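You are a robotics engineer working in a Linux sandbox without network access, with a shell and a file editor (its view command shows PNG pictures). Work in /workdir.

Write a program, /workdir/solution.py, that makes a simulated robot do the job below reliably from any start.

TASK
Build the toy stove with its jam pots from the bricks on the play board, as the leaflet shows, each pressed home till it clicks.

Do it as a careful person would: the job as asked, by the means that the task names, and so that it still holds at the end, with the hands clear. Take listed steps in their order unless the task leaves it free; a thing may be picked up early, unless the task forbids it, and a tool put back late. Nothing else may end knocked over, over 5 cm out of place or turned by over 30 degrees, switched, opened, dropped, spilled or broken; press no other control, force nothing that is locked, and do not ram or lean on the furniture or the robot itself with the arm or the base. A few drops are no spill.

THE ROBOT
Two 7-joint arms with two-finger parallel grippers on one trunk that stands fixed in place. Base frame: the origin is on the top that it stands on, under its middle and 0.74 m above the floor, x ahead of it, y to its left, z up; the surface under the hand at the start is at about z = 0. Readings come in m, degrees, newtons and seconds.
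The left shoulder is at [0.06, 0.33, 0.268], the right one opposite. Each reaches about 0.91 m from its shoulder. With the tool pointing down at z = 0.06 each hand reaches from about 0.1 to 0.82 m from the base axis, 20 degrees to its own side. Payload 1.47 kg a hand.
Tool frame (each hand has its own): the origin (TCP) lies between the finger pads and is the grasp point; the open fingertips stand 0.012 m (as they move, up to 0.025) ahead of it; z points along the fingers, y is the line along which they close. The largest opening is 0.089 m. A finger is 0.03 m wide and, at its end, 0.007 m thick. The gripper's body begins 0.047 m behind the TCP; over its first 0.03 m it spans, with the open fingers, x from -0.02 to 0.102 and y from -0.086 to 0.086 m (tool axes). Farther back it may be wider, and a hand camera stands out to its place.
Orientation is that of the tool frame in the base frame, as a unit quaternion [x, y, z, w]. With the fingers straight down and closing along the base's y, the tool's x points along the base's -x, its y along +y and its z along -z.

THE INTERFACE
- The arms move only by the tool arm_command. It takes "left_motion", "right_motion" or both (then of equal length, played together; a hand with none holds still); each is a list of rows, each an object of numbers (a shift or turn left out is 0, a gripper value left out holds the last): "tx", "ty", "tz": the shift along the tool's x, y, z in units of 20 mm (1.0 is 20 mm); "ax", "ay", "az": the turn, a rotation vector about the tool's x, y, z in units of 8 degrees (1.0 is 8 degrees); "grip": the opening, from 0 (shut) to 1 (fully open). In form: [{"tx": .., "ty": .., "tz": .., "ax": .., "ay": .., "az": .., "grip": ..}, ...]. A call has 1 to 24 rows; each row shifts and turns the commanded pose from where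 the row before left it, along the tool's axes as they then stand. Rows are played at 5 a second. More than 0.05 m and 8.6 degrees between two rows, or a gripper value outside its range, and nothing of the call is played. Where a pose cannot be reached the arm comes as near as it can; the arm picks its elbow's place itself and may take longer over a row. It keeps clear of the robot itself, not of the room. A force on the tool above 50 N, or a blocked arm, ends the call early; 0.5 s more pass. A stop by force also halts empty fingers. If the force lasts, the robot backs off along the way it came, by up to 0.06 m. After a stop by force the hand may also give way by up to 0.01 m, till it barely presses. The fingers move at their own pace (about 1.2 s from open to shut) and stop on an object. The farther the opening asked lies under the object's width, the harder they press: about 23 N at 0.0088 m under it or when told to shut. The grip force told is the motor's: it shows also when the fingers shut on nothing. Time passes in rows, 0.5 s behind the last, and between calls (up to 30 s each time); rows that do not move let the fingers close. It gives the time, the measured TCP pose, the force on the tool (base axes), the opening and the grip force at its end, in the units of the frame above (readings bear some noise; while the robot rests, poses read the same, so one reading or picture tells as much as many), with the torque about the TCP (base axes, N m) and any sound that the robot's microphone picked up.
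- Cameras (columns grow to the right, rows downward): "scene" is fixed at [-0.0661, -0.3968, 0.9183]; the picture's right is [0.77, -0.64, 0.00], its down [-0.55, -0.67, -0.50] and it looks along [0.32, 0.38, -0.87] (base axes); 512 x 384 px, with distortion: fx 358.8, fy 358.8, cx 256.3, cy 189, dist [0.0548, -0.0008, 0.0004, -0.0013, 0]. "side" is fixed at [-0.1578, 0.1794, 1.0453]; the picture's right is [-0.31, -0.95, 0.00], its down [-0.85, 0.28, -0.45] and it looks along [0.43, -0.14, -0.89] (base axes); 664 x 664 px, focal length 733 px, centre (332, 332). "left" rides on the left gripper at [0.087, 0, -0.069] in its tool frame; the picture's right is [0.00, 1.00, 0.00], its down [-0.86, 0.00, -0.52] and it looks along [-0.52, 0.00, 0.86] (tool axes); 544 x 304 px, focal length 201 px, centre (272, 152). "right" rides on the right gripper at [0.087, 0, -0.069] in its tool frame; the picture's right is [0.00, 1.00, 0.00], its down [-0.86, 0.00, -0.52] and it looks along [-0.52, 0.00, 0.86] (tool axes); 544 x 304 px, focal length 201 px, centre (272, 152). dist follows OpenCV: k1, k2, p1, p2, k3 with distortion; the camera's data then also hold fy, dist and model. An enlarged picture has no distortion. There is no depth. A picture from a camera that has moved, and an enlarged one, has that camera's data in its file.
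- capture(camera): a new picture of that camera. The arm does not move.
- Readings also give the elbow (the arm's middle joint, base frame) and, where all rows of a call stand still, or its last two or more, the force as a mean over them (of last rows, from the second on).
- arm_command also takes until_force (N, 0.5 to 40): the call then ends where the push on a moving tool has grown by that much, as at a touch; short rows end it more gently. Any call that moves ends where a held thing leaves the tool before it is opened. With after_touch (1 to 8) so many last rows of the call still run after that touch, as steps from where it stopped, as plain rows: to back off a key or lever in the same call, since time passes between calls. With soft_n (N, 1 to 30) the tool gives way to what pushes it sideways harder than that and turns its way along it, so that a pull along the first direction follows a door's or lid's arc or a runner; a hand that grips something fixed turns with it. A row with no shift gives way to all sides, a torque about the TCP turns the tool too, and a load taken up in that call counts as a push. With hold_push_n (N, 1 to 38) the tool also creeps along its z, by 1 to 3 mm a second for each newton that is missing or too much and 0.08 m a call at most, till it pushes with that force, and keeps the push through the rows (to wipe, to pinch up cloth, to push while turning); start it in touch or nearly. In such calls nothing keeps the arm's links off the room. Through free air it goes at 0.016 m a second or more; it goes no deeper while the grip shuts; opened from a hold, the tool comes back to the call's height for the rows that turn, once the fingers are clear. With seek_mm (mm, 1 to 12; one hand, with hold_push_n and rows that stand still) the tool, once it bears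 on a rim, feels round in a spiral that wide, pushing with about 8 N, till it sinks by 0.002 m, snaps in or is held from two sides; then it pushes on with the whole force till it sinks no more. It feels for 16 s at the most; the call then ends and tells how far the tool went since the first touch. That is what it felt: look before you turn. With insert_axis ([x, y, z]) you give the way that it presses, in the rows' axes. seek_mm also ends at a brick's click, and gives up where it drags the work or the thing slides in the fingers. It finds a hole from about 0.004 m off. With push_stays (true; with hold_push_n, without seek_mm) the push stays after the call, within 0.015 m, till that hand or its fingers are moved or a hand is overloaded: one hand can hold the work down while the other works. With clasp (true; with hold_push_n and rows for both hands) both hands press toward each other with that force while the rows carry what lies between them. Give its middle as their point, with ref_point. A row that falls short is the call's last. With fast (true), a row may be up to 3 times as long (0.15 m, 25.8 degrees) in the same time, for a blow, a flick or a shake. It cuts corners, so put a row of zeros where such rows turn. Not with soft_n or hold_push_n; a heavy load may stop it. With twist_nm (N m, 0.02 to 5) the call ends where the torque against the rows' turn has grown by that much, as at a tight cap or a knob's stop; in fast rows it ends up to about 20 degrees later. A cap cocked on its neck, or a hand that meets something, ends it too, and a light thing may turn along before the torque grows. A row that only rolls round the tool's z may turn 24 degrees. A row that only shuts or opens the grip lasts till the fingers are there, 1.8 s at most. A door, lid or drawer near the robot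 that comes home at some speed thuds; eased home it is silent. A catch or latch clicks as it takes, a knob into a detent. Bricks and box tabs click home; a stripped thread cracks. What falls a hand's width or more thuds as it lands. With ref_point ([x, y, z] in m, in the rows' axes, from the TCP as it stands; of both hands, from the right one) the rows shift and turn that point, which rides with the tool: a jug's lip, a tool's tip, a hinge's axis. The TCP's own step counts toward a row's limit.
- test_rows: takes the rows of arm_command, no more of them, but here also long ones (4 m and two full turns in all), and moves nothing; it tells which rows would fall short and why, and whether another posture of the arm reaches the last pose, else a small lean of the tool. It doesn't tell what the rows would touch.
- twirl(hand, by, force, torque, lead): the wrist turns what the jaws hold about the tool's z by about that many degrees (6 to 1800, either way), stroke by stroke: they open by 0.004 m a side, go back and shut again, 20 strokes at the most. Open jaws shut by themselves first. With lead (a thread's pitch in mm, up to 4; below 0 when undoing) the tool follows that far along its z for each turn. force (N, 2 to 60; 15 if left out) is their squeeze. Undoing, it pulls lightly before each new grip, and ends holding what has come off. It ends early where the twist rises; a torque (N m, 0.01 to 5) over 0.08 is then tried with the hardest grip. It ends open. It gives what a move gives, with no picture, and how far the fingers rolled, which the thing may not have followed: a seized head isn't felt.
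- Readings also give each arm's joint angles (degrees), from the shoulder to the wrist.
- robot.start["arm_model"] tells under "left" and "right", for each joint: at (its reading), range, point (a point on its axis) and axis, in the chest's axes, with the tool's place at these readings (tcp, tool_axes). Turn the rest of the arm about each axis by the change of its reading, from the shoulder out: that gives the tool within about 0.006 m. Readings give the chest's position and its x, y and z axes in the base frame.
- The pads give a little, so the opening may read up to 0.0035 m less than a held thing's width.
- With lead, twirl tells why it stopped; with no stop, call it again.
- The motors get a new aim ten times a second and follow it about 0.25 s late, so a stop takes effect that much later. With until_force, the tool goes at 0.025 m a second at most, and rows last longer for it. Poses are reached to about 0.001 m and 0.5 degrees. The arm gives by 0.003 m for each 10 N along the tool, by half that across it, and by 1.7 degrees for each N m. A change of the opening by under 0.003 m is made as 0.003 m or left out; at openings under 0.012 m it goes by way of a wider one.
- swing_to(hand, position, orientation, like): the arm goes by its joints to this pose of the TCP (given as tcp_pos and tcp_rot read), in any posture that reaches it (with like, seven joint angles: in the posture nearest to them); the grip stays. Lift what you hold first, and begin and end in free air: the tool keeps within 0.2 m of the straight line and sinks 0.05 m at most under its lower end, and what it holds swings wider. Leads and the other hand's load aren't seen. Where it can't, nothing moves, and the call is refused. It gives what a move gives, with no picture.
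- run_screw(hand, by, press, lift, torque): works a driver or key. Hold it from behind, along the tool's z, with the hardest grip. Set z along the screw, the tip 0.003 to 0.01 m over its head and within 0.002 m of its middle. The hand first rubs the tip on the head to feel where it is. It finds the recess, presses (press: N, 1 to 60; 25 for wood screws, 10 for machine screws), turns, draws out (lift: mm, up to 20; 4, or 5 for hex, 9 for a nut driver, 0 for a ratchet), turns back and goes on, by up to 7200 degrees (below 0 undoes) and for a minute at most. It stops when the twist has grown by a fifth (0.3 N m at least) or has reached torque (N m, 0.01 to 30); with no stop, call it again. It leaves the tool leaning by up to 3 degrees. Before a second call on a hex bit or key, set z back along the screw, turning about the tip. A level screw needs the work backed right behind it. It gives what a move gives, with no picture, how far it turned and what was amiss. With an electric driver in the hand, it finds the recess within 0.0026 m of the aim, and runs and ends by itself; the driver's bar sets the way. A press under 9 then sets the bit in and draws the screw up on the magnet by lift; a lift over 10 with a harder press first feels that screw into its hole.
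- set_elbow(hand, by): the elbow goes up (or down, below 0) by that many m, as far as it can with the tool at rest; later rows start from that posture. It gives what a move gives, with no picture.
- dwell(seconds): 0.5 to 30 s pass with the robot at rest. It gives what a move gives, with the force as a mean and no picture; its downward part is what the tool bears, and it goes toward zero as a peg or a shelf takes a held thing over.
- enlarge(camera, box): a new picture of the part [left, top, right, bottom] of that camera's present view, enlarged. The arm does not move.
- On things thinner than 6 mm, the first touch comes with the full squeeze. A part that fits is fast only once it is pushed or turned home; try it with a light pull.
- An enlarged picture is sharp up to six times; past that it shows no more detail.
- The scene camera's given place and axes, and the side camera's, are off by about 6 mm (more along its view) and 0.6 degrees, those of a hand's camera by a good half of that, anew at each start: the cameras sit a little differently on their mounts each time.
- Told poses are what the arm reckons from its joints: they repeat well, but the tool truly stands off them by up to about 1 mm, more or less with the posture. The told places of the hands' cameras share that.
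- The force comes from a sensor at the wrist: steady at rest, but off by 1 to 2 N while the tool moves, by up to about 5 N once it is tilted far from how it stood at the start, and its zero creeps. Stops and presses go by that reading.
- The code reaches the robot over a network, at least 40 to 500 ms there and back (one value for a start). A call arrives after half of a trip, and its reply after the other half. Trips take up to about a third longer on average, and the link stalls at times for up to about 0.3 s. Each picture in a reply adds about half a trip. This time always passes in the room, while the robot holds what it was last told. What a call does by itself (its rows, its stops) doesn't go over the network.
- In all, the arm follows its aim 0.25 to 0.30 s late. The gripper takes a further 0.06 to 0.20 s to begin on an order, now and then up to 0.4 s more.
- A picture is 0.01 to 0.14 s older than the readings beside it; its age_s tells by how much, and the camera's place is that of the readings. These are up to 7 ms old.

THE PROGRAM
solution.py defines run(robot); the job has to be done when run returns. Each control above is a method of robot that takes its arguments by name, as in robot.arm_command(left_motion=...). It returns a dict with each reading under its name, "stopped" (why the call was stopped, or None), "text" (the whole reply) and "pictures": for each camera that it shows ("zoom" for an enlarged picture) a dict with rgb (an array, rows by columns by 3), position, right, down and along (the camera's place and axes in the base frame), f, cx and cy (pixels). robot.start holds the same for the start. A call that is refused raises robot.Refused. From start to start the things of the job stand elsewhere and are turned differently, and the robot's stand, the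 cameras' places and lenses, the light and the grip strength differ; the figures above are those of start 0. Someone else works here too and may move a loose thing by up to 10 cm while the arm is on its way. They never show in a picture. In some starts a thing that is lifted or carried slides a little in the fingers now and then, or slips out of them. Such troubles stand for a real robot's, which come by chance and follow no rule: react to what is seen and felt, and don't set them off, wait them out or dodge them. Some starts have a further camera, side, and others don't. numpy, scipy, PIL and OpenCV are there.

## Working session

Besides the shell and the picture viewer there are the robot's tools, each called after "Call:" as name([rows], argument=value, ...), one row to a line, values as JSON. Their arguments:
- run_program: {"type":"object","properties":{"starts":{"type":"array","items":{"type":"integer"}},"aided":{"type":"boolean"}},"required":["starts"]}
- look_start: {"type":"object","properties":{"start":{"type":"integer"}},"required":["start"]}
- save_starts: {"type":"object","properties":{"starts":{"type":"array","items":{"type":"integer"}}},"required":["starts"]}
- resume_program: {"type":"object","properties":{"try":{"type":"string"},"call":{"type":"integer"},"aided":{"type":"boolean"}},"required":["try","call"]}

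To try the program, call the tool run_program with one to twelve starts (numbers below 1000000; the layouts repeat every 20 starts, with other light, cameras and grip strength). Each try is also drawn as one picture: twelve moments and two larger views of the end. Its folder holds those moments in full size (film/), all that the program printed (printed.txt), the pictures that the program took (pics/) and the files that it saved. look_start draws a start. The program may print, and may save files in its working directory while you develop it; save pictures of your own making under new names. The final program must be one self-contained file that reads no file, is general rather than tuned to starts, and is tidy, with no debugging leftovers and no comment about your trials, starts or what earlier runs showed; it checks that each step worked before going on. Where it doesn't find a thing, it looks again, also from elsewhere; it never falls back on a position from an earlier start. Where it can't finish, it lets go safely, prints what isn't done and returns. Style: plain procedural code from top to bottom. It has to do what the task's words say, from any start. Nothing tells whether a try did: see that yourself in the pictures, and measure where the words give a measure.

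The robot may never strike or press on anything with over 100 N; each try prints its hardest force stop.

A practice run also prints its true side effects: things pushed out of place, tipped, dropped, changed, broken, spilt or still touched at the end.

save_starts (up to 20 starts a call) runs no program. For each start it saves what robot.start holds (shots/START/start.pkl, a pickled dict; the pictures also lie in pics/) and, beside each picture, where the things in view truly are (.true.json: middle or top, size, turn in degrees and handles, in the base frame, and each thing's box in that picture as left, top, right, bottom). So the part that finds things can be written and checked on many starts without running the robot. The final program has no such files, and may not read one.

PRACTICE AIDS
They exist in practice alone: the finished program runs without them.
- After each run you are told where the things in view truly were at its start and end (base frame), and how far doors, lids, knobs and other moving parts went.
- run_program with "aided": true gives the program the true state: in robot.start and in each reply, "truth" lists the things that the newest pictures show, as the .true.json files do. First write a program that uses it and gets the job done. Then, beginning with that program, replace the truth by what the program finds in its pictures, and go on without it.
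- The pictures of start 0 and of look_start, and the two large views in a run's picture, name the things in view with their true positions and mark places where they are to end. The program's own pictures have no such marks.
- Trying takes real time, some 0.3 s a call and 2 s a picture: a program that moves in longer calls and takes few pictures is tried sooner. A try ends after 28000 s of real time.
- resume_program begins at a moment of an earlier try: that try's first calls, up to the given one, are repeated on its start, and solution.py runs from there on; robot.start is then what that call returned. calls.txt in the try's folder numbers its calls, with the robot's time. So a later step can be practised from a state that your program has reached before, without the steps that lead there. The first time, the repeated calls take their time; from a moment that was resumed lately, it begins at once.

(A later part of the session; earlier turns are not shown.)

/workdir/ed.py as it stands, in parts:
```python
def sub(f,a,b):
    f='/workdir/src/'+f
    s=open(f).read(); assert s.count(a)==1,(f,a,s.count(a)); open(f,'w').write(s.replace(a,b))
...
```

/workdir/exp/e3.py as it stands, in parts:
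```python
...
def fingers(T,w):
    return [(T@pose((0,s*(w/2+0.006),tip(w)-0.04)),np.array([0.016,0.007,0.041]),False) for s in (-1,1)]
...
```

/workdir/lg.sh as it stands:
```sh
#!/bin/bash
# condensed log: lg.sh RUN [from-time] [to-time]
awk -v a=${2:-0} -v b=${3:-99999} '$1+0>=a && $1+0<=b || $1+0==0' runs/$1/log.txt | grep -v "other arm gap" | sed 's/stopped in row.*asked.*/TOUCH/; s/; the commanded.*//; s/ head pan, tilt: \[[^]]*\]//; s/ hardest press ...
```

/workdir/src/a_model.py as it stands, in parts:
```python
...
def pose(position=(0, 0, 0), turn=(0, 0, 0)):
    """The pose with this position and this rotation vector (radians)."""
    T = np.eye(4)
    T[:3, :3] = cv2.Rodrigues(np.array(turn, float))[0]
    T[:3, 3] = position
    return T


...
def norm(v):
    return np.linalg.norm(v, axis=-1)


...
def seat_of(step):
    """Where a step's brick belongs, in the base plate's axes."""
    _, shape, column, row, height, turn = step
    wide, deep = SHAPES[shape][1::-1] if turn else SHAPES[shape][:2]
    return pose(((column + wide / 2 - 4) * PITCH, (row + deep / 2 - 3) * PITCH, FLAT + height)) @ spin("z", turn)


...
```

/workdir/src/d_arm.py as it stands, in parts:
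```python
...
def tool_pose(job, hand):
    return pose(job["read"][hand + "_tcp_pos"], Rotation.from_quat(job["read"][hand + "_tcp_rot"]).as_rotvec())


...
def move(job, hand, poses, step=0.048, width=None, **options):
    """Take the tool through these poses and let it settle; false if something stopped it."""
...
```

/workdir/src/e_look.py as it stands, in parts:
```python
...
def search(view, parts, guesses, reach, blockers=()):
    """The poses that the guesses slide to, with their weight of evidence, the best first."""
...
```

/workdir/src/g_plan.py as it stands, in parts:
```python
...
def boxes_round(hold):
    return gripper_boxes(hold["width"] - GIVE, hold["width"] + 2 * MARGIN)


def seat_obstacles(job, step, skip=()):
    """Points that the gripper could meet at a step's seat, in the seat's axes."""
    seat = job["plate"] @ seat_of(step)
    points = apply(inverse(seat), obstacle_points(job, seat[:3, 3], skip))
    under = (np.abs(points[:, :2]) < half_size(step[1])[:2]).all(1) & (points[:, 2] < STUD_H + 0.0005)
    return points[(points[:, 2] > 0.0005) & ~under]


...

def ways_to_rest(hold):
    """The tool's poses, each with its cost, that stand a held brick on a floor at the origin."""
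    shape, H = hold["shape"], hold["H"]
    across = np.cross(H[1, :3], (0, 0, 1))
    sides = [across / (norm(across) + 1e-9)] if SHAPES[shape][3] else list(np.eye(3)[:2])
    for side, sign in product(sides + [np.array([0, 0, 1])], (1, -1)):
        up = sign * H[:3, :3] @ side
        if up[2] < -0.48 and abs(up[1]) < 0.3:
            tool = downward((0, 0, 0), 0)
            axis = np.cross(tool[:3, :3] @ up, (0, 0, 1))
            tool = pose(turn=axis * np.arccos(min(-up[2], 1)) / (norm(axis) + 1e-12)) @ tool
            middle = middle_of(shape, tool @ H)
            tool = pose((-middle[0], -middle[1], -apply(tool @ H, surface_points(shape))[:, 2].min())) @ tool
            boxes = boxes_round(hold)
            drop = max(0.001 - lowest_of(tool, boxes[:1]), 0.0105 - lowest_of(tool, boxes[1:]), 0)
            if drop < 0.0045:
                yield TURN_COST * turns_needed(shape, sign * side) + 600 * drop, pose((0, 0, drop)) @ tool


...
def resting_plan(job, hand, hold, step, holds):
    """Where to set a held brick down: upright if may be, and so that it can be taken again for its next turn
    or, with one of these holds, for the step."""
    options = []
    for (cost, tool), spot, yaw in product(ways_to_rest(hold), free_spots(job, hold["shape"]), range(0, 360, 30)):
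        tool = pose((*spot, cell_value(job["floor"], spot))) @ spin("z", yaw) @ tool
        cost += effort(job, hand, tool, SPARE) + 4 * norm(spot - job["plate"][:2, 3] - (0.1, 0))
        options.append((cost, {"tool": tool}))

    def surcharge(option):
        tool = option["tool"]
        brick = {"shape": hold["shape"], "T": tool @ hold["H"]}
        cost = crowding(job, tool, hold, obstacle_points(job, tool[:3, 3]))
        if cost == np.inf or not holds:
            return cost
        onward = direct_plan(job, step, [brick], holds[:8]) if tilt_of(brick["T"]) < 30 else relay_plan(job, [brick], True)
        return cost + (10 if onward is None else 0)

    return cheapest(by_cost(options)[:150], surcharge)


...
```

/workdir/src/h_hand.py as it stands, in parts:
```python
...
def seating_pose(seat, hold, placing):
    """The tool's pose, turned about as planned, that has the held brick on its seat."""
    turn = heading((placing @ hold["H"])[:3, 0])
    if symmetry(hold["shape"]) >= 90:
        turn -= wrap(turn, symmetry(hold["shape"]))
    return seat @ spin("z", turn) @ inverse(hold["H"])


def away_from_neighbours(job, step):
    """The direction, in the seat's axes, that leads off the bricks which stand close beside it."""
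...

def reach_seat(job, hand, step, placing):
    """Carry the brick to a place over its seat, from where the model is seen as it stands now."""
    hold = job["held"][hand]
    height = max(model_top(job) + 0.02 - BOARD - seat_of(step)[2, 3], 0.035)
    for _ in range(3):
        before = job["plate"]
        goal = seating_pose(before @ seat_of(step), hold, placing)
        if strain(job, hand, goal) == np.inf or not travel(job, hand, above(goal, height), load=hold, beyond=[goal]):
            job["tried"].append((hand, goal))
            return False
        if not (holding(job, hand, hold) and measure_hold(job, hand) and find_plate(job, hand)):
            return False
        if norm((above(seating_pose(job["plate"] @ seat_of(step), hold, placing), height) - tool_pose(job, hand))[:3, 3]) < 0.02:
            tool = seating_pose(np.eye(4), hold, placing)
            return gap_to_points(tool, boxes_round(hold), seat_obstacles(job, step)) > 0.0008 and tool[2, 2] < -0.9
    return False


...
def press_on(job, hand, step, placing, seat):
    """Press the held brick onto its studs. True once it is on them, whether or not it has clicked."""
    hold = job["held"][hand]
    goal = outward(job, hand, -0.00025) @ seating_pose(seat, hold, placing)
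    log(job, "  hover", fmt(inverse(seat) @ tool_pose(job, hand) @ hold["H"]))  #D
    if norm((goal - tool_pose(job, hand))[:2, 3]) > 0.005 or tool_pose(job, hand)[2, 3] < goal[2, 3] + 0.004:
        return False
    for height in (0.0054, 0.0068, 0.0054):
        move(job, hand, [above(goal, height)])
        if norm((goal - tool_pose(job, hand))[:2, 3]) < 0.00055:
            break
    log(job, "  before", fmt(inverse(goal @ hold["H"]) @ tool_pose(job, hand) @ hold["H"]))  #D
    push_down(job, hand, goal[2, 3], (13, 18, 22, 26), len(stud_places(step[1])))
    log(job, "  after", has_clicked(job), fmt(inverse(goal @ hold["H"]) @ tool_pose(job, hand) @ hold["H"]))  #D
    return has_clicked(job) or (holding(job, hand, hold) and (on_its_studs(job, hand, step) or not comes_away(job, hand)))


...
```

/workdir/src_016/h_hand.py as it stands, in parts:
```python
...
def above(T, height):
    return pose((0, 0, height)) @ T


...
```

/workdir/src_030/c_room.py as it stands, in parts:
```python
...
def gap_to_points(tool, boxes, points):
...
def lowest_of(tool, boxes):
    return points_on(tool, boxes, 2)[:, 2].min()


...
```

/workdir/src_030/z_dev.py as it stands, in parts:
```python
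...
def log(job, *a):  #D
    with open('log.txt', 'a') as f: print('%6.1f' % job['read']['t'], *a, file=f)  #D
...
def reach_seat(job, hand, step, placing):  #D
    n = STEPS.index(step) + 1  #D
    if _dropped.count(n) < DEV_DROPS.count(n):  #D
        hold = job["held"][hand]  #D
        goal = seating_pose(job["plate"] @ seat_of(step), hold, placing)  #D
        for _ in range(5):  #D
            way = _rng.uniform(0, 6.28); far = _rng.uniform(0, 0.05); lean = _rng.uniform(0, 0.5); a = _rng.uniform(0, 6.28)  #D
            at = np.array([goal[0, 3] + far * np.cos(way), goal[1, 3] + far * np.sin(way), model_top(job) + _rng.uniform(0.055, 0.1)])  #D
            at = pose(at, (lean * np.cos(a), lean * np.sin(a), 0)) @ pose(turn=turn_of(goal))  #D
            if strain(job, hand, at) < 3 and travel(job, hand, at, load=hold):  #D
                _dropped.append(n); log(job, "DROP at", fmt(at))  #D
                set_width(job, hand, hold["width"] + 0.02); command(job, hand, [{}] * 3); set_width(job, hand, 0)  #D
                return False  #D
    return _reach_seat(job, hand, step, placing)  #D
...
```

```bash
cd /workdir && W=220 ./lg.sh 031_start36 478 690 | grep -v "elbow\|lifted\|picture" | cut -c1-190 | head -130
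```

```text
 478.9 > r 2 [265.7 85.8 82.9] yaw -89.8 lean 0.5 F [-0.1, -0.7, -0.5] w 47.6 27
 480.2 > r 2 [266.9 85.9 81.1] yaw -89.8 lean 0.7 F [0.0, -0.1, 0.0] w 47.6 27
 480.2 before [-0.6 -0.4 5.6] [-0.4 0.1 -0.1]
 481.9 > r 8 {'until_force': 4} [266.9 85.7 79. ] yaw -89.8 lean 0.7 F [0.2, -0.3, -0.9] w 47.6 28 TOUCH
 483.8 > r 5 {'hold_push_n': 13} [267.1 86.3 78.3] yaw -89.7 lean 0.8 F [0.1, 1.8, 9.6] w 47.6 27
 485.7 > r 5 {'hold_push_n': 18} [267.1 86.4 78.3] yaw -89.8 lean 0.7 F [0.0, -0.4, 16.0] w 47.6 27
 487.6 > r 5 {'hold_push_n': 22} [267.1 86.3 78.1] yaw -89.8 lean 0.9 F [-0.3, -0.6, 21.5] w 47.6 28
 489.4 > r 5 {'hold_push_n': 26} [267.1 86.4 75.2] yaw -89.8 lean 0.9 F [0.3, -1.6, 25.2] w 47.6 28
 491.3 > r 5 {'hold_push_n': 17} [267. 86.3 75.2] yaw -89.8 lean 1.1 F [0.8, 1.7, 16.0] w 47.6 28
 493.2 > r 5 {'hold_push_n': 9} [267. 86.3 75.2] yaw -89.8 lean 0.8 F [0.4, -0.5, 10.1] w 47.6 27
 494.5 > r 2 [267. 86.4 75.2] yaw -89.8 lean 0.7 F [-1.3, -2.3, 8.3] w 47.6 28 heard: click
 494.5 after True [-0.9 -0.8 -0.3] [-0.2 0.6 -0.1]
 496.3 > r 1 [266.9 86.3 75.1] yaw -89.9 lean 0.7 F [0.1, -0.4, -0.2] w 55.7 0
 497.8 > r 3 [266.3 85.1 121.8] yaw -89.9 lean 0.5 F [0.1, -0.2, -0.2] w 55.7 0
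 497.8 plate [275.1 62.7 6.3] [ -0. 0. -90.1] q 0.77 outline 0.000
 497.8 proud [-0. 0. 0.1] [-0.1 -0.1 -0.1] q 0.72
 497.8 STEP 8 ('grey', '3x3 plate', 4, 1, 0.0384, 0)
 497.8 plan right direct grey cost 5.04 tool [145.4 -31.3 24.7] [180. 0. 28.4] H [ 0. 0. 24.7] [180. 0. -0.]
 502.4 > r 11 [146.1 -31.8 85. ] yaw -151.3 lean 0.3 F [0.0, -0.2, 0.2] w 55.7 0
 503.7 found grey 3x3 plate [145.8 -31.5 0. ] [ 0. 0. 28.3] raw z -0.0 m 0.70 [ 0.01 0.06 -0.04 -2.19]
 503.7 again [ 0.3 -0.4 0. ] [ 0. 0. -0.2]
 505.8 > r 2 [145.8 -31.6 64.9] yaw -151.8 lean 0.2 F [0.2, -0.4, -0.1] w 55.7 0
 508.6 > r 10 {'until_force': 6} [146. -31. 24.5] yaw -151.8 lean 0.2 F [0.2, -0.1, 0.2] w 55.7 0
 510.8 > r 1 [145.9 -31.3 24.4] yaw -151.9 lean 0.2 F [-0.3, -0.3, 0.0] w 47.6 27
 512.1 > r 2 [146.4 -30.8 54.7] yaw -151.8 lean 0.2 F [0.1, -0.1, -0.3] w 47.6 27
 515.8 > r 12 [267. 39.1 109.7] yaw -90.3 lean 0.2 F [0.0, 0.0, -0.3] w 47.6 28
 515.8 hold [-0.5 0.1 -0.3] [-0.2 0. -0.3] q 0.79 H [-1.1 0.2 24.8] [179.9 -0.3 0.2]
 515.8 plate [275.4 62.2 6.2] [ -0.1 -0. -90. ] q 0.68 outline 0.003
 518.6 > r 2 [267. 37.1 105.4] yaw -89.9 lean 0.2 F [0.0, -0.4, 0.0] w 47.6 28
 520.6 > r 6 {'until_force': 6} [267.2 37.4 83.9] yaw -89.4 lean 0.6 F [0.4, -0.4, -0.2] w 47.6 27
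 520.6 hold [-0. -0.3 -0.2] [-0.1 0.1 0. ] q 0.74 H [-1.1 0.5 25. ] [179.8 -0.4 0.2]
 520.6 plate [275.3 62.6 6.1] [ -0.1 0. -90.1] q 0.72 outline 0.000
 520.6 hover [2. 0.4 8. ] [ -0.2 -0.3 -179.4]
 522.9 > r 2 [266.9 38.6 81.7] yaw -89.8 lean 0.6 F [0.3, -0.1, -0.2] w 47.6 28
 524.2 > r 2 [266.4 39.4 82.7] yaw -90.3 lean 0.6 F [-0.1, 0.0, 0.1] w 47.6 27
 524.2 before [0.2 0.3 6.8] [-0.2 -0.3 -0.4]
 525.5 > r 9 {'until_force': 4} [266.5 39.6 82.2] yaw -90.3 lean 0.6 F [0.1, -0.1, 0.1] w 47.6 28 TOUCH
 527.4 > r 5 {'hold_push_n': 13} [267.8 41.7 80.9] yaw -90.0 lean 1.6 F [-0.4, -0.2, 10.8] w 47.6 28 heard: pop
 544.5 > r 5 {'hold_push_n': 13, 'seek_mm': 3} [263.8 37.1 77.5] yaw -90.2 lean 2.0 F [-5.0, -0.1, 7.4] w 47.6 28 the right tool went since the first touch: [-0.0038, -0.0045, -0.0033]
 546.4 > r 5 {'hold_push_n': 18} [263.9 37.1 77.4] yaw -90.6 lean 2.0 F [1.0, -0.3, 15.0] w 47.6 28
 548.2 > r 5 {'hold_push_n': 22} [263.8 37.1 77.3] yaw -90.6 lean 1.7 F [0.4, -0.9, 21.0] w 47.6 27
 550.1 > r 5 {'hold_push_n': 26} [263.9 36.9 75.3] yaw -90.5 lean 1.4 F [-0.1, -0.7, 24.0] w 47.6 27
 552.0 > r 5 {'hold_push_n': 17} [263.9 36.8 75.3] yaw -90.6 lean 1.4 F [0.6, -0.5, 18.7] w 47.6 28
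 553.8 > r 5 {'hold_push_n': 9} [263.9 36.8 75.3] yaw -90.6 lean 1.4 F [0.4, -0.6, 11.5] w 47.6 28
 555.1 > r 2 [263.7 36.6 75.3] yaw -90.6 lean 1.6 F [-0.8, -1.7, 7.1] w 47.6 28
 555.1 after False [-3.6 3.1 -0.6] [ 0. 1.9 -0.7]
 555.1 hold [0.7 0.5 0.7] [-0.1 -1.1 0. ] q 0.67 H [-0.4 0. 24.4] [179.7 0.7 0.2]
 555.1 plate [271.9 59.4 6.1] [ 0. 0. -90.8] q 0.75 outline 0.000
 555.1 sits [-0. -0. 0.2] [ -0. 0.8 180. ]
 558.3 > r 1 [263.6 36.5 75.2] yaw -90.6 lean 1.6 F [0.3, -0.3, -0.2] w 55.7 0
 559.8 > r 3 [263.4 36. 122.4] yaw -90.6 lean 2.1 F [0.0, -0.1, -0.1] w 55.7 0
 559.8 plate [271.9 59.3 6.3] [ -0.1 -0. -90.8] q 0.72 outline 0.000
 559.8 proud [-0. -0. -0.1] [ 0. -0.7 -0.1] q 0.73
 562.5 > r 2 [263.4 35.3 115.7] yaw -90.5 lean 0.3 F [-0.2, -0.3, 0.3] w 39.6 0
 564.2 > r 1 [263.4 35.3 115.6] yaw -90.5 lean 0.3 F [-0.1, -0.3, -0.1] w 0.0 22
 566.5 > r 7 {'until_force': 6} [263.7 35.8 91.6] yaw -91.0 lean 0.3 F [0.3, -0.3, -0.1] w 0.0 23
 568.8 > r 8 {'until_force': 4} [263.2 36.1 86.2] yaw -91.0 lean 0.3 F [0.2, -0.5, 0.5] w 0.0 23 TOUCH
 570.6 > r 5 {'hold_push_n': 16} [263.2 36.3 86. ] yaw -91.0 lean 0.5 F [0.9, 0.0, 14.0] w 0.0 22
 572.5 > r 5 {'hold_push_n': 22} [263.1 36.3 85.9] yaw -91.0 lean 0.5 F [0.1, -0.5, 20.1] w 0.0 22 heard: click
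 574.4 > r 5 {'hold_push_n': 13} [263.2 36.3 86. ] yaw -91.0 lean 0.4 F [0.4, 1.5, 13.3] w 0.0 22
 576.3 > r 5 {'hold_push_n': 9} [263.2 36.3 86. ] yaw -91.0 lean 0.4 F [1.3, 1.8, 7.9] w 0.0 22
 577.6 > r 2 [262.9 35.9 86. ] yaw -91.0 lean 0.6 F [-0.4, -0.4, 6.5] w 0.0 22
 578.8 > r 2 [263.5 34.9 123.2] yaw -91.0 lean 0.4 F [-0.2, -0.5, -0.3] w 0.0 23
 580.7 > r 1 [263.5 35.1 123.2] yaw -91.0 lean 0.4 F [0.2, -0.3, -0.2] w 49.2 0
 580.7 plate [272. 59.2 6.4] [ -0. -0. -90.8] q 0.73 outline 0.000
 580.7 proud [-0. 0. -0.] [ 0. -0.5 -0. ] q 0.73
 583.5 > r 2 [262.8 35.5 115.9] yaw -91.0 lean 0.3 F [0.0, -0.5, 0.3] w 40.5 0
 585.4 > r 1 [262.9 35.4 116. ] yaw -90.5 lean 0.3 F [0.1, -0.4, 0.3] w 0.0 21
 587.6 > r 7 {'until_force': 6} [263.6 35. 91.5] yaw -90.8 lean 0.2 F [0.1, -0.3, -0.1] w 0.0 20
 589.8 > r 8 {'until_force': 4} [264.1 35.4 86.2] yaw -90.8 lean 0.2 F [0.1, -0.3, 0.6] w 0.0 21 TOUCH
 591.7 > r 5 {'hold_push_n': 16} [264.3 35.7 86. ] yaw -90.8 lean 0.4 F [-1.0, -1.6, 15.8] w 0.0 22
 593.6 > r 5 {'hold_push_n': 22} [264.2 35.7 86. ] yaw -90.8 lean 0.4 F [-0.4, -0.9, 20.7] w 0.0 22
 595.5 > r 5 {'hold_push_n': 27} [264.2 35.7 85.9] yaw -90.8 lean 0.3 F [-0.8, -1.3, 26.4] w 0.0 22
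 597.3 > r 5 {'hold_push_n': 32} [264.4 35.7 85.9] yaw -90.8 lean 0.3 F [0.2, -0.1, 31.1] w 0.0 22
 599.2 > r 5 {'hold_push_n': 38} [264.3 35.7 85.9] yaw -90.8 lean 0.2 F [-0.7, -0.7, 37.0] w 0.0 22
 601.1 > r 5 {'hold_push_n': 29} [264.3 35.5 85.8] yaw -90.8 lean 0.2 F [0.7, 2.0, 29.4] w 0.0 23
 603.0 > r 5 {'hold_push_n': 20} [264.4 35.5 85.8] yaw -90.8 lean 0.3 F [1.8, 1.7, 20.7] w 0.0 22
 604.8 > r 5 {'hold_push_n': 11} [264.4 35.3 85.9] yaw -91.3 lean 0.4 F [1.1, 0.7, 11.8] w 0.0 22
 606.7 > r 5 {'hold_push_n': 9} [264.4 35.2 85.9] yaw -91.3 lean 0.5 F [0.0, 0.5, 10.7] w 0.0 22
 608.0 > r 2 [264.5 35.5 85.9] yaw -91.3 lean 0.7 F [-0.2, -2.2, 7.4] w 0.0 22
 609.2 > r 2 [263. 35. 122.4] yaw -90.6 lean 0.3 F [-0.1, 0.0, 0.0] w 0.0 20
 611.1 > r 1 [263. 34.9 122.1] yaw -90.6 lean 0.3 F [-0.1, -0.2, -0.1] w 49.7 0
 611.1 plate [271.7 59. 6.2] [ -0. -0.1 -90.8] q 0.74 outline 0.000
 611.1 proud [-0. 0. -0.2] [-0. 0. 0.] q 0.75
 613.8 > r 2 [263. 35.1 116.3] yaw -90.6 lean 0.3 F [0.0, -0.4, 0.1] w 39.6 0
 615.5 > r 1 [263. 35. 116.3] yaw -90.6 lean 0.3 F [0.2, -0.2, 0.3] w 0.0 23
 617.8 > r 7 {'until_force': 6} [263.9 34.7 91.6] yaw -90.6 lean 0.2 F [0.1, -0.1, 0.0] w 0.0 23
 619.9 > r 8 {'until_force': 4} [264. 35.5 86.1] yaw -90.6 lean 0.2 F [0.3, -0.4, 0.4] w 0.0 22 TOUCH
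 621.8 > r 5 {'hold_push_n': 16} [264.1 35.6 86. ] yaw -91.1 lean 0.4 F [1.5, 0.7, 12.0] w 0.0 22
 623.7 > r 5 {'hold_push_n': 22} [264.2 35.8 85.9] yaw -91.1 lean 0.1 F [-0.8, 0.8, 19.9] w 0.0 22
 625.5 > r 5 {'hold_push_n': 27} [264.1 35.7 85.9] yaw -91.1 lean 0.4 F [0.7, -0.3, 25.3] w 0.0 22
 627.4 > r 5 {'hold_push_n': 32} [264.3 35.8 85.8] yaw -91.1 lean 0.1 F [-0.1, -0.7, 31.0] w 0.0 22
 629.3 > r 5 {'hold_push_n': 38} [264.2 35.8 85.8] yaw -91.1 lean 0.3 F [0.2, -1.1, 38.5] w 0.0 22
 631.1 > r 5 {'hold_push_n': 29} [264.2 35.7 85.9] yaw -91.1 lean 0.2 F [1.2, 2.5, 29.4] w 0.0 22
 633.0 > r 5 {'hold_push_n': 20} [264.2 35.7 85.9] yaw -91.1 lean 0.3 F [2.0, 2.0, 20.2] w 0.0 21
 634.9 > r 5 {'hold_push_n': 11} [264.2 35.6 86. ] yaw -91.1 lean 0.5 F [1.6, 0.4, 12.6] w 0.0 22
 636.8 > r 5 {'hold_push_n': 9} [264.2 35.4 86. ] yaw -91.1 lean 0.6 F [0.8, 1.5, 8.2] w 0.0 22
 638.1 > r 2 [264.1 35.1 86. ] yaw -91.2 lean 0.7 F [0.5, -1.6, 6.6] w 0.0 22
 639.4 > r 2 [262.7 34.5 123.4] yaw -90.6 lean 0.2 F [0.2, -0.1, -0.1] w 0.0 22
 641.2 > r 1 [262.6 34.4 123. ] yaw -90.6 lean 0.4 F [0.2, -0.2, -0.1] w 49.7 0
 641.2 plate [271.6 58.7 6.2] [ -0. -0. -90.9] q 0.73 outline 0.000
 641.2 proud [-0. 0. -0.2] [ 0. -0.1 -0. ] q 0.74
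 641.2 plate [271.7 58.6 6. ] [ 0. -0.1 -90.9] q 0.71 outline 0.006
 641.2 MAKE FAST ('grey', '3x3 plate', 4, 1, 0.0384, 0)
 644.9 > r 2 [263.8 35. 115.8] yaw -90.6 lean 0.4 F [0.3, 0.3, 0.0] w 39.6 0
 646.7 > r 1 [263.8 34.9 115.8] yaw -90.6 lean 0.4 F [0.0, 0.1, 0.2] w 0.0 23
 649.0 > r 7 {'until_force': 6} [263.4 35.4 91.8] yaw -91.1 lean 0.4 F [-0.1, 0.0, 0.1] w 0.0 22
 651.3 > r 8 {'until_force': 4} [262.9 35.1 85.9] yaw -91.1 lean 0.3 F [0.1, -0.2, 0.4] w 0.0 22 TOUCH
 653.2 > r 5 {'hold_push_n': 16} [262.8 35.2 85.8] yaw -91.2 lean 0.3 F [-0.7, -0.7, 13.3] w 0.0 21
 655.0 > r 5 {'hold_push_n': 22} [262.7 35.2 85.7] yaw -91.1 lean 0.5 F [-0.2, -0.1, 20.3] w 0.0 22
 656.9 > r 5 {'hold_push_n': 27} [262.7 35.3 85.7] yaw -91.1 lean 0.5 F [0.6, -0.1, 25.2] w 0.0 22
 658.8 > r 5 {'hold_push_n': 32} [262.9 35.3 85.7] yaw -91.2 lean 0.4 F [-0.3, -0.4, 30.9] w 0.0 22
 660.6 > r 5 {'hold_push_n': 38} [262.8 35.2 85.7] yaw -91.2 lean 0.6 F [0.2, 2.9, 35.2] w 0.0 22
 662.5 > r 5 {'hold_push_n': 29} [262.8 35.2 85.7] yaw -91.1 lean 0.5 F [-0.8, 1.6, 30.1] w 0.0 22
 664.4 > r 5 {'hold_push_n': 20} [262.9 35.2 85.7] yaw -91.2 lean 0.1 F [-0.7, -0.4, 23.9] w 0.0 22
 666.3 > r 5 {'hold_push_n': 11} [262.6 34.6 85.8] yaw -91.3 lean 0.2 F [0.8, 0.2, 12.0] w 0.0 22
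 668.2 > r 5 {'hold_push_n': 9} [262.6 34.5 86. ] yaw -90.8 lean 0.3 F [-0.3, 0.5, 10.5] w 0.0 22
 669.4 > r 2 [262.6 34.7 86.1] yaw -90.9 lean 0.5 F [0.0, -2.0, 7.1] w 0.0 22
 670.7 > r 2 [262.3 34.3 122.3] yaw -90.8 lean 0.1 F [0.0, 0.4, -0.4] w 0.0 23
 672.6 > r 1 [262.4 34.4 122.3] yaw -90.8 lean 0.1 F [0.1, 0.0, -0.3] w 49.7 0
 672.6 plate [271.4 58.5 5.9] [ 0. -0.1 -90.8] q 0.69 outline 0.005
 672.6 MAKE FAST ('grey', '3x3 plate', 1, 1, 0.0384, 0)
 675.4 > r 3 [264. 82.4 115.9] yaw -90.8 lean 0.3 F [0.1, -0.1, -0.1] w 39.6 0
 677.1 > r 1 [264.1 82.3 115.7] yaw -90.8 lean 0.1 F [-0.1, -0.5, -0.1] w 0.0 23
 679.3 > r 7 {'until_force': 6} [262.7 82.8 92.1] yaw -91.2 lean 0.3 F [0.2, -0.4, 0.1] w 0.0 23
 681.6 > r 8 {'until_force': 4} [263.2 82.8 86.2] yaw -91.2 lean 0.2 F [-0.1, -0.7, 0.3] w 0.0 23 TOUCH
 683.5 > r 5 {'hold_push_n': 16} [263.4 83.3 85.9] yaw -91.1 lean 0.3 F [-0.5, 0.5, 13.6] w 0.0 22 heard: click
 685.3 > r 5 {'hold_push_n': 9} [263.4 83.2 85.9] yaw -91.1 lean 0.2 F [0.8, 0.7, 9.4] w 0.0 22
 686.6 > r 2 [263.4 83.1 85.9] yaw -91.1 lean 0.1 F [0.0, -0.4, 5.6] w 0.0 22
 688.0 > r 2 [263.2 82. 122.8] yaw -90.8 lean 0.3 F [0.3, -0.3, -0.2] w 0.0 22
```

```bash
cd /workdir && cat > p.py <<'EOF'
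from ed import *
sub('h_hand.py','''    for height in (0.0054, 0.0068, 0.0054):
        move(job, hand, [above(goal, height)])
        if norm((goal - tool_pose(job, hand))[:2, 3]) < 0.00055:
            break
''','''    over, away = above(goal, 0.0054), seat[:3, :3] @ away_from_neighbours(job, step)
    move(job, hand, [over])
    for _ in range(2):
        if norm((goal - tool_pose(job, hand))[:2, 3]) > 0.00055:
            move(job, hand, [pose(0.0016 * away) @ over if away.any() else above(over, 0.0016)])
            move(job, hand, [over])
''')
sub('h_hand.py','''        if norm((above(seating_pose(job["plate"] @ seat_of(step), hold, placing), height) - tool_pose(job, hand))[:3, 3]) < 0.02:
            tool = seating_pose(np.eye(4), hold, placing)
            return gap_to_points(tool, boxes_round(hold), seat_obstacles(job, step)) > 0.0008 and tool[2, 2] < -0.9
    return False
''','''        goal = seating_pose(job["plate"] @ seat_of(step), hold, placing)
        if norm((above(goal, height) - tool_pose(job, hand))[:3, 3]) < 0.02:
            return still_suits(job, step, hold, placing)
    return False
''')
sub('h_hand.py','''def reach_seat(job''','''def still_suits(job, step, hold, placing):
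    """Whether a brick can be pressed home as it now sits between the fingers."""
    tool, boxes = seating_pose(np.eye(4), hold, placing), boxes_round(hold)
    clear = gap_to_points(tool, boxes, seat_obstacles(job, step)) > 0.0008 and lowest_of(tool, boxes) > -0.002
    return clear and tool[2, 2] < -0.9


def reach_seat(job''')
sub('h_hand.py','''        before = job["plate"]
        goal = seating_pose(before @ seat_of(step), hold, placing)
''','''        goal = seating_pose(job["plate"] @ seat_of(step), hold, placing)
''')
sub('g_plan.py','''def ways_to_rest(hold):
    """The tool's poses, each with its cost, that stand a held brick on a floor at the origin."""''','''def ways_to_rest(hold, fall=0.0045):
    """The tool's poses, each with its cost, that stand a held brick on a floor at the origin, or let it fall a little."""''')
sub('g_plan.py','if drop < 0.0045:','if drop < fall:')
sub('g_plan.py','''    for (cost, tool), spot, yaw in product(ways_to_rest(hold), ''','''    ways = list(ways_to_rest(hold)) or ways_to_rest(hold, 0.015)
    for (cost, tool), spot, yaw in product(ways, ''')
EOF
python3 p.py; ./build.sh; python3 - <<'EOF'
import re,glob
for f in sorted(glob.glob('/workdir/runs/0[23]*/log.txt')):
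    L=open(f).read().split('\n'); H=None; step=''
    for l in L:
        if 'STEP' in l: step=l[7:50]
        m=re.search(r' hold \[(.*?)\] \[(.*?)\] q (\S+) H \[(.*?)\]',l)
        if m:
            d=[float(x) for x in m.group(1).split()]
            if abs(d[2])>2.0: print(f[14:26],l[:7],step,m.group(1),'|',m.group(2),'| H',m.group(4))
EOF
```

```text
2263 solution.py
022_start22/  330.5  STEP 3 ('white', '2x3 brick', 5, 1, 0, 90) -0.2 -0.5 -4.5 | -2.1  0.3  0.2 | H -2.1  0.5 36.2
022_start22/  478.8  STEP 6 ('white', '2x3 brick', 5, 1, 0.0192,  0.6 -1.  -4.1 | -1.7  0.   0.2 | H -1.5 -0.3 35.7
022_start22/ 1555.2  STEP 16 ('red', 'small round brick', 7, 0,  0.2 2.8 5.4 | 23.4 -4.3 -0.9 | H -5.1  1.  28.6
022_start23/  146.2  STEP 1 ('black', '2x3 brick', 3, 1, 0, 90) -0.2 -0.1 -2.7 | -0.1  1.8 -0.3 | H  5.  -0.2 36.3
022_start23/  690.1  STEP 3 ('white', '2x3 brick', 5, 1, 0, 90) -0.3 -1.  -3.8 | -1.2  0.1  0.2 | H -1.3  0.1 36.2
022_start23/  747.8  STEP 3 ('white', '2x3 brick', 5, 1, 0, 90)  0.2 -0.3 -2.9 | -0.9 -0.2  0.2 | H -2.2 -0.3 34.5
022_start23/ 1013.8  STEP 3 ('white', '2x3 brick', 5, 1, 0, 90)  0.  -0.3 -3.7 | -1.4  0.3 -0.1 | H -2.  -0.1 34.7
022_start23/ 1089.0  STEP 3 ('white', '2x3 brick', 5, 1, 0, 90) -0.1 -1.2 -5.4 | -1.3 -0.2 -0.3 | H -0.5 -0.  40. 
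022_start23/ 1148.6  STEP 3 ('white', '2x3 brick', 5, 1, 0, 90) -0.  -0.4 -5.7 | -1.9  0.2  0.2 | H -1.3 -0.  35.6
022_start23/ 1218.2  STEP 3 ('white', '2x3 brick', 5, 1, 0, 90) -0.  -1.2 -4.  | -0.6  0.1  0.  | H -0.1  0.2 40.1
022_start23/ 1451.6  STEP 3 ('white', '2x3 brick', 5, 1, 0, 90) -0.2 -0.6 -5.5 | -1.2  0.3  0.1 | H -0.9 -0.1 36.2
022_start24/  217.3  STEP 1 ('black', '2x3 brick', 3, 1, 0, 90) -0.8 -0.1 -4.2 |  0.5  0.4 -0.4 | H -0.9  0.  34.5
022_start24/  301.9  STEP 3 ('white', '2x3 brick', 5, 1, 0, 90) 0.4 0.  4.4 | 0.6 0.2 0.1 | H -3.2  0.1 26.6
022_start24/ 2161.1  STEP 3 ('white', '2x3 brick', 5, 1, 0, 90) -0.2 -1.2 -2.9 | -2.1 -0.3  0.1 | H -1.9  0.3 34. 
022_start24/ 2335.5  STEP 3 ('white', '2x3 brick', 5, 1, 0, 90)  0.3 -0.6 -2.4 | -1.5 -0.1 -0.  | H -3.2 -0.  33.7
022_start24/ 2385.9  STEP 3 ('white', '2x3 brick', 5, 1, 0, 90) -0.3 -1.  -3.8 | -2.6 -0.2  0.  | H -2.   0.2 35. 
023_start23/  256.6  STEP 3 ('white', '2x3 brick', 5, 1, 0, 90) -0.8 -0.8 -8.3 | -4.5  0.1  0.3 | H -2.1 -0.1 38.7
023_start23/  922.6  STEP 16 ('red', 'small round brick', 7, 0,  0.3 2.6 3.2 | 18.1  0.2  0.1 | H -10.3  -0.2  29.1
024_start24/  386.2  STEP 4 ('orange', '2x3 brick', 3, 1, 0.0192  0.7  0.7 -3.  |  1.2  0.2 -0.  | H  0.5  0.4 35.1
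024_start24/  620.1  STEP 7 ('grey', '3x3 plate', 1, 1, 0.0384,  -0.2  0.3  5.2 | 4.3 0.2 0.1 | H -6.4  0.8 19.5
024_start24/  800.6  STEP 8 ('grey', '3x3 plate', 4, 1, 0.0384,   0.8 -0.2  6.9 |  0.1 -1.9  0.1 | H -1.9  0.3 19.1
024_start24/  903.1  STEP 9 ('white', '1x6 brick', 1, 3, 0.0448,  0.5  0.1 -2.1 |  0.1 -0.   0.  | H -0.7  0.4 34.5
029_start25/  428.3  STEP 6 ('white', '2x3 brick', 5, 1, 0.0192, -0.1  0.2 -2.2 | -0.8  0.1 -0.2 | H -3.6  0.  33.8
030_start34/  215.8  STEP 2 ('white', '2x3 brick', 1, 1, 0, 90) -0.5 -0.8 -2.4 | 0.5 0.  0.2 | H  3.6 -0.4 33.7
030_start34/  755.0  STEP 14 ('yellow', '1x2 brick', 3, 3, 0.064 16.   1.  -2.4 |   0.5 -30.2  -0.3 | H 20.2 -0.7 29.8
031_start26/  868.5  STEP 15 ('black', 'round plate', 5, 1, 0.08  0.1 -0.6  4.6 | -1.4 -0.6  1.2 | H -1.   0.2 20.4
031_start35/  722.7  STEP 7 ('grey', '3x3 plate', 1, 1, 0.0384,   0.4 -1.   7.6 | 0.9 0.1 0.3 | H  1.9 -0.4 17.7
031_start51/  549.9  STEP 2 ('white', '2x3 brick', 1, 1, 0, 90) -0.1 -0.1 -2.2 |  0.5 -0.3 -0.  | H  1.1 -0.4 35.6
031_start51/  610.1  STEP 2 ('white', '2x3 brick', 1, 1, 0, 90)  0.3 -0.9 -2.4 | -0.2 -0.2 -0.2 | H -0.  -0.7 35.2
031_start51/  632.5  STEP 2 ('white', '2x3 brick', 1, 1, 0, 90)  0.7  0.2 -3.9 | -0.1  0.2 -0.1 | H -0.4 -0.1 35.2
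```

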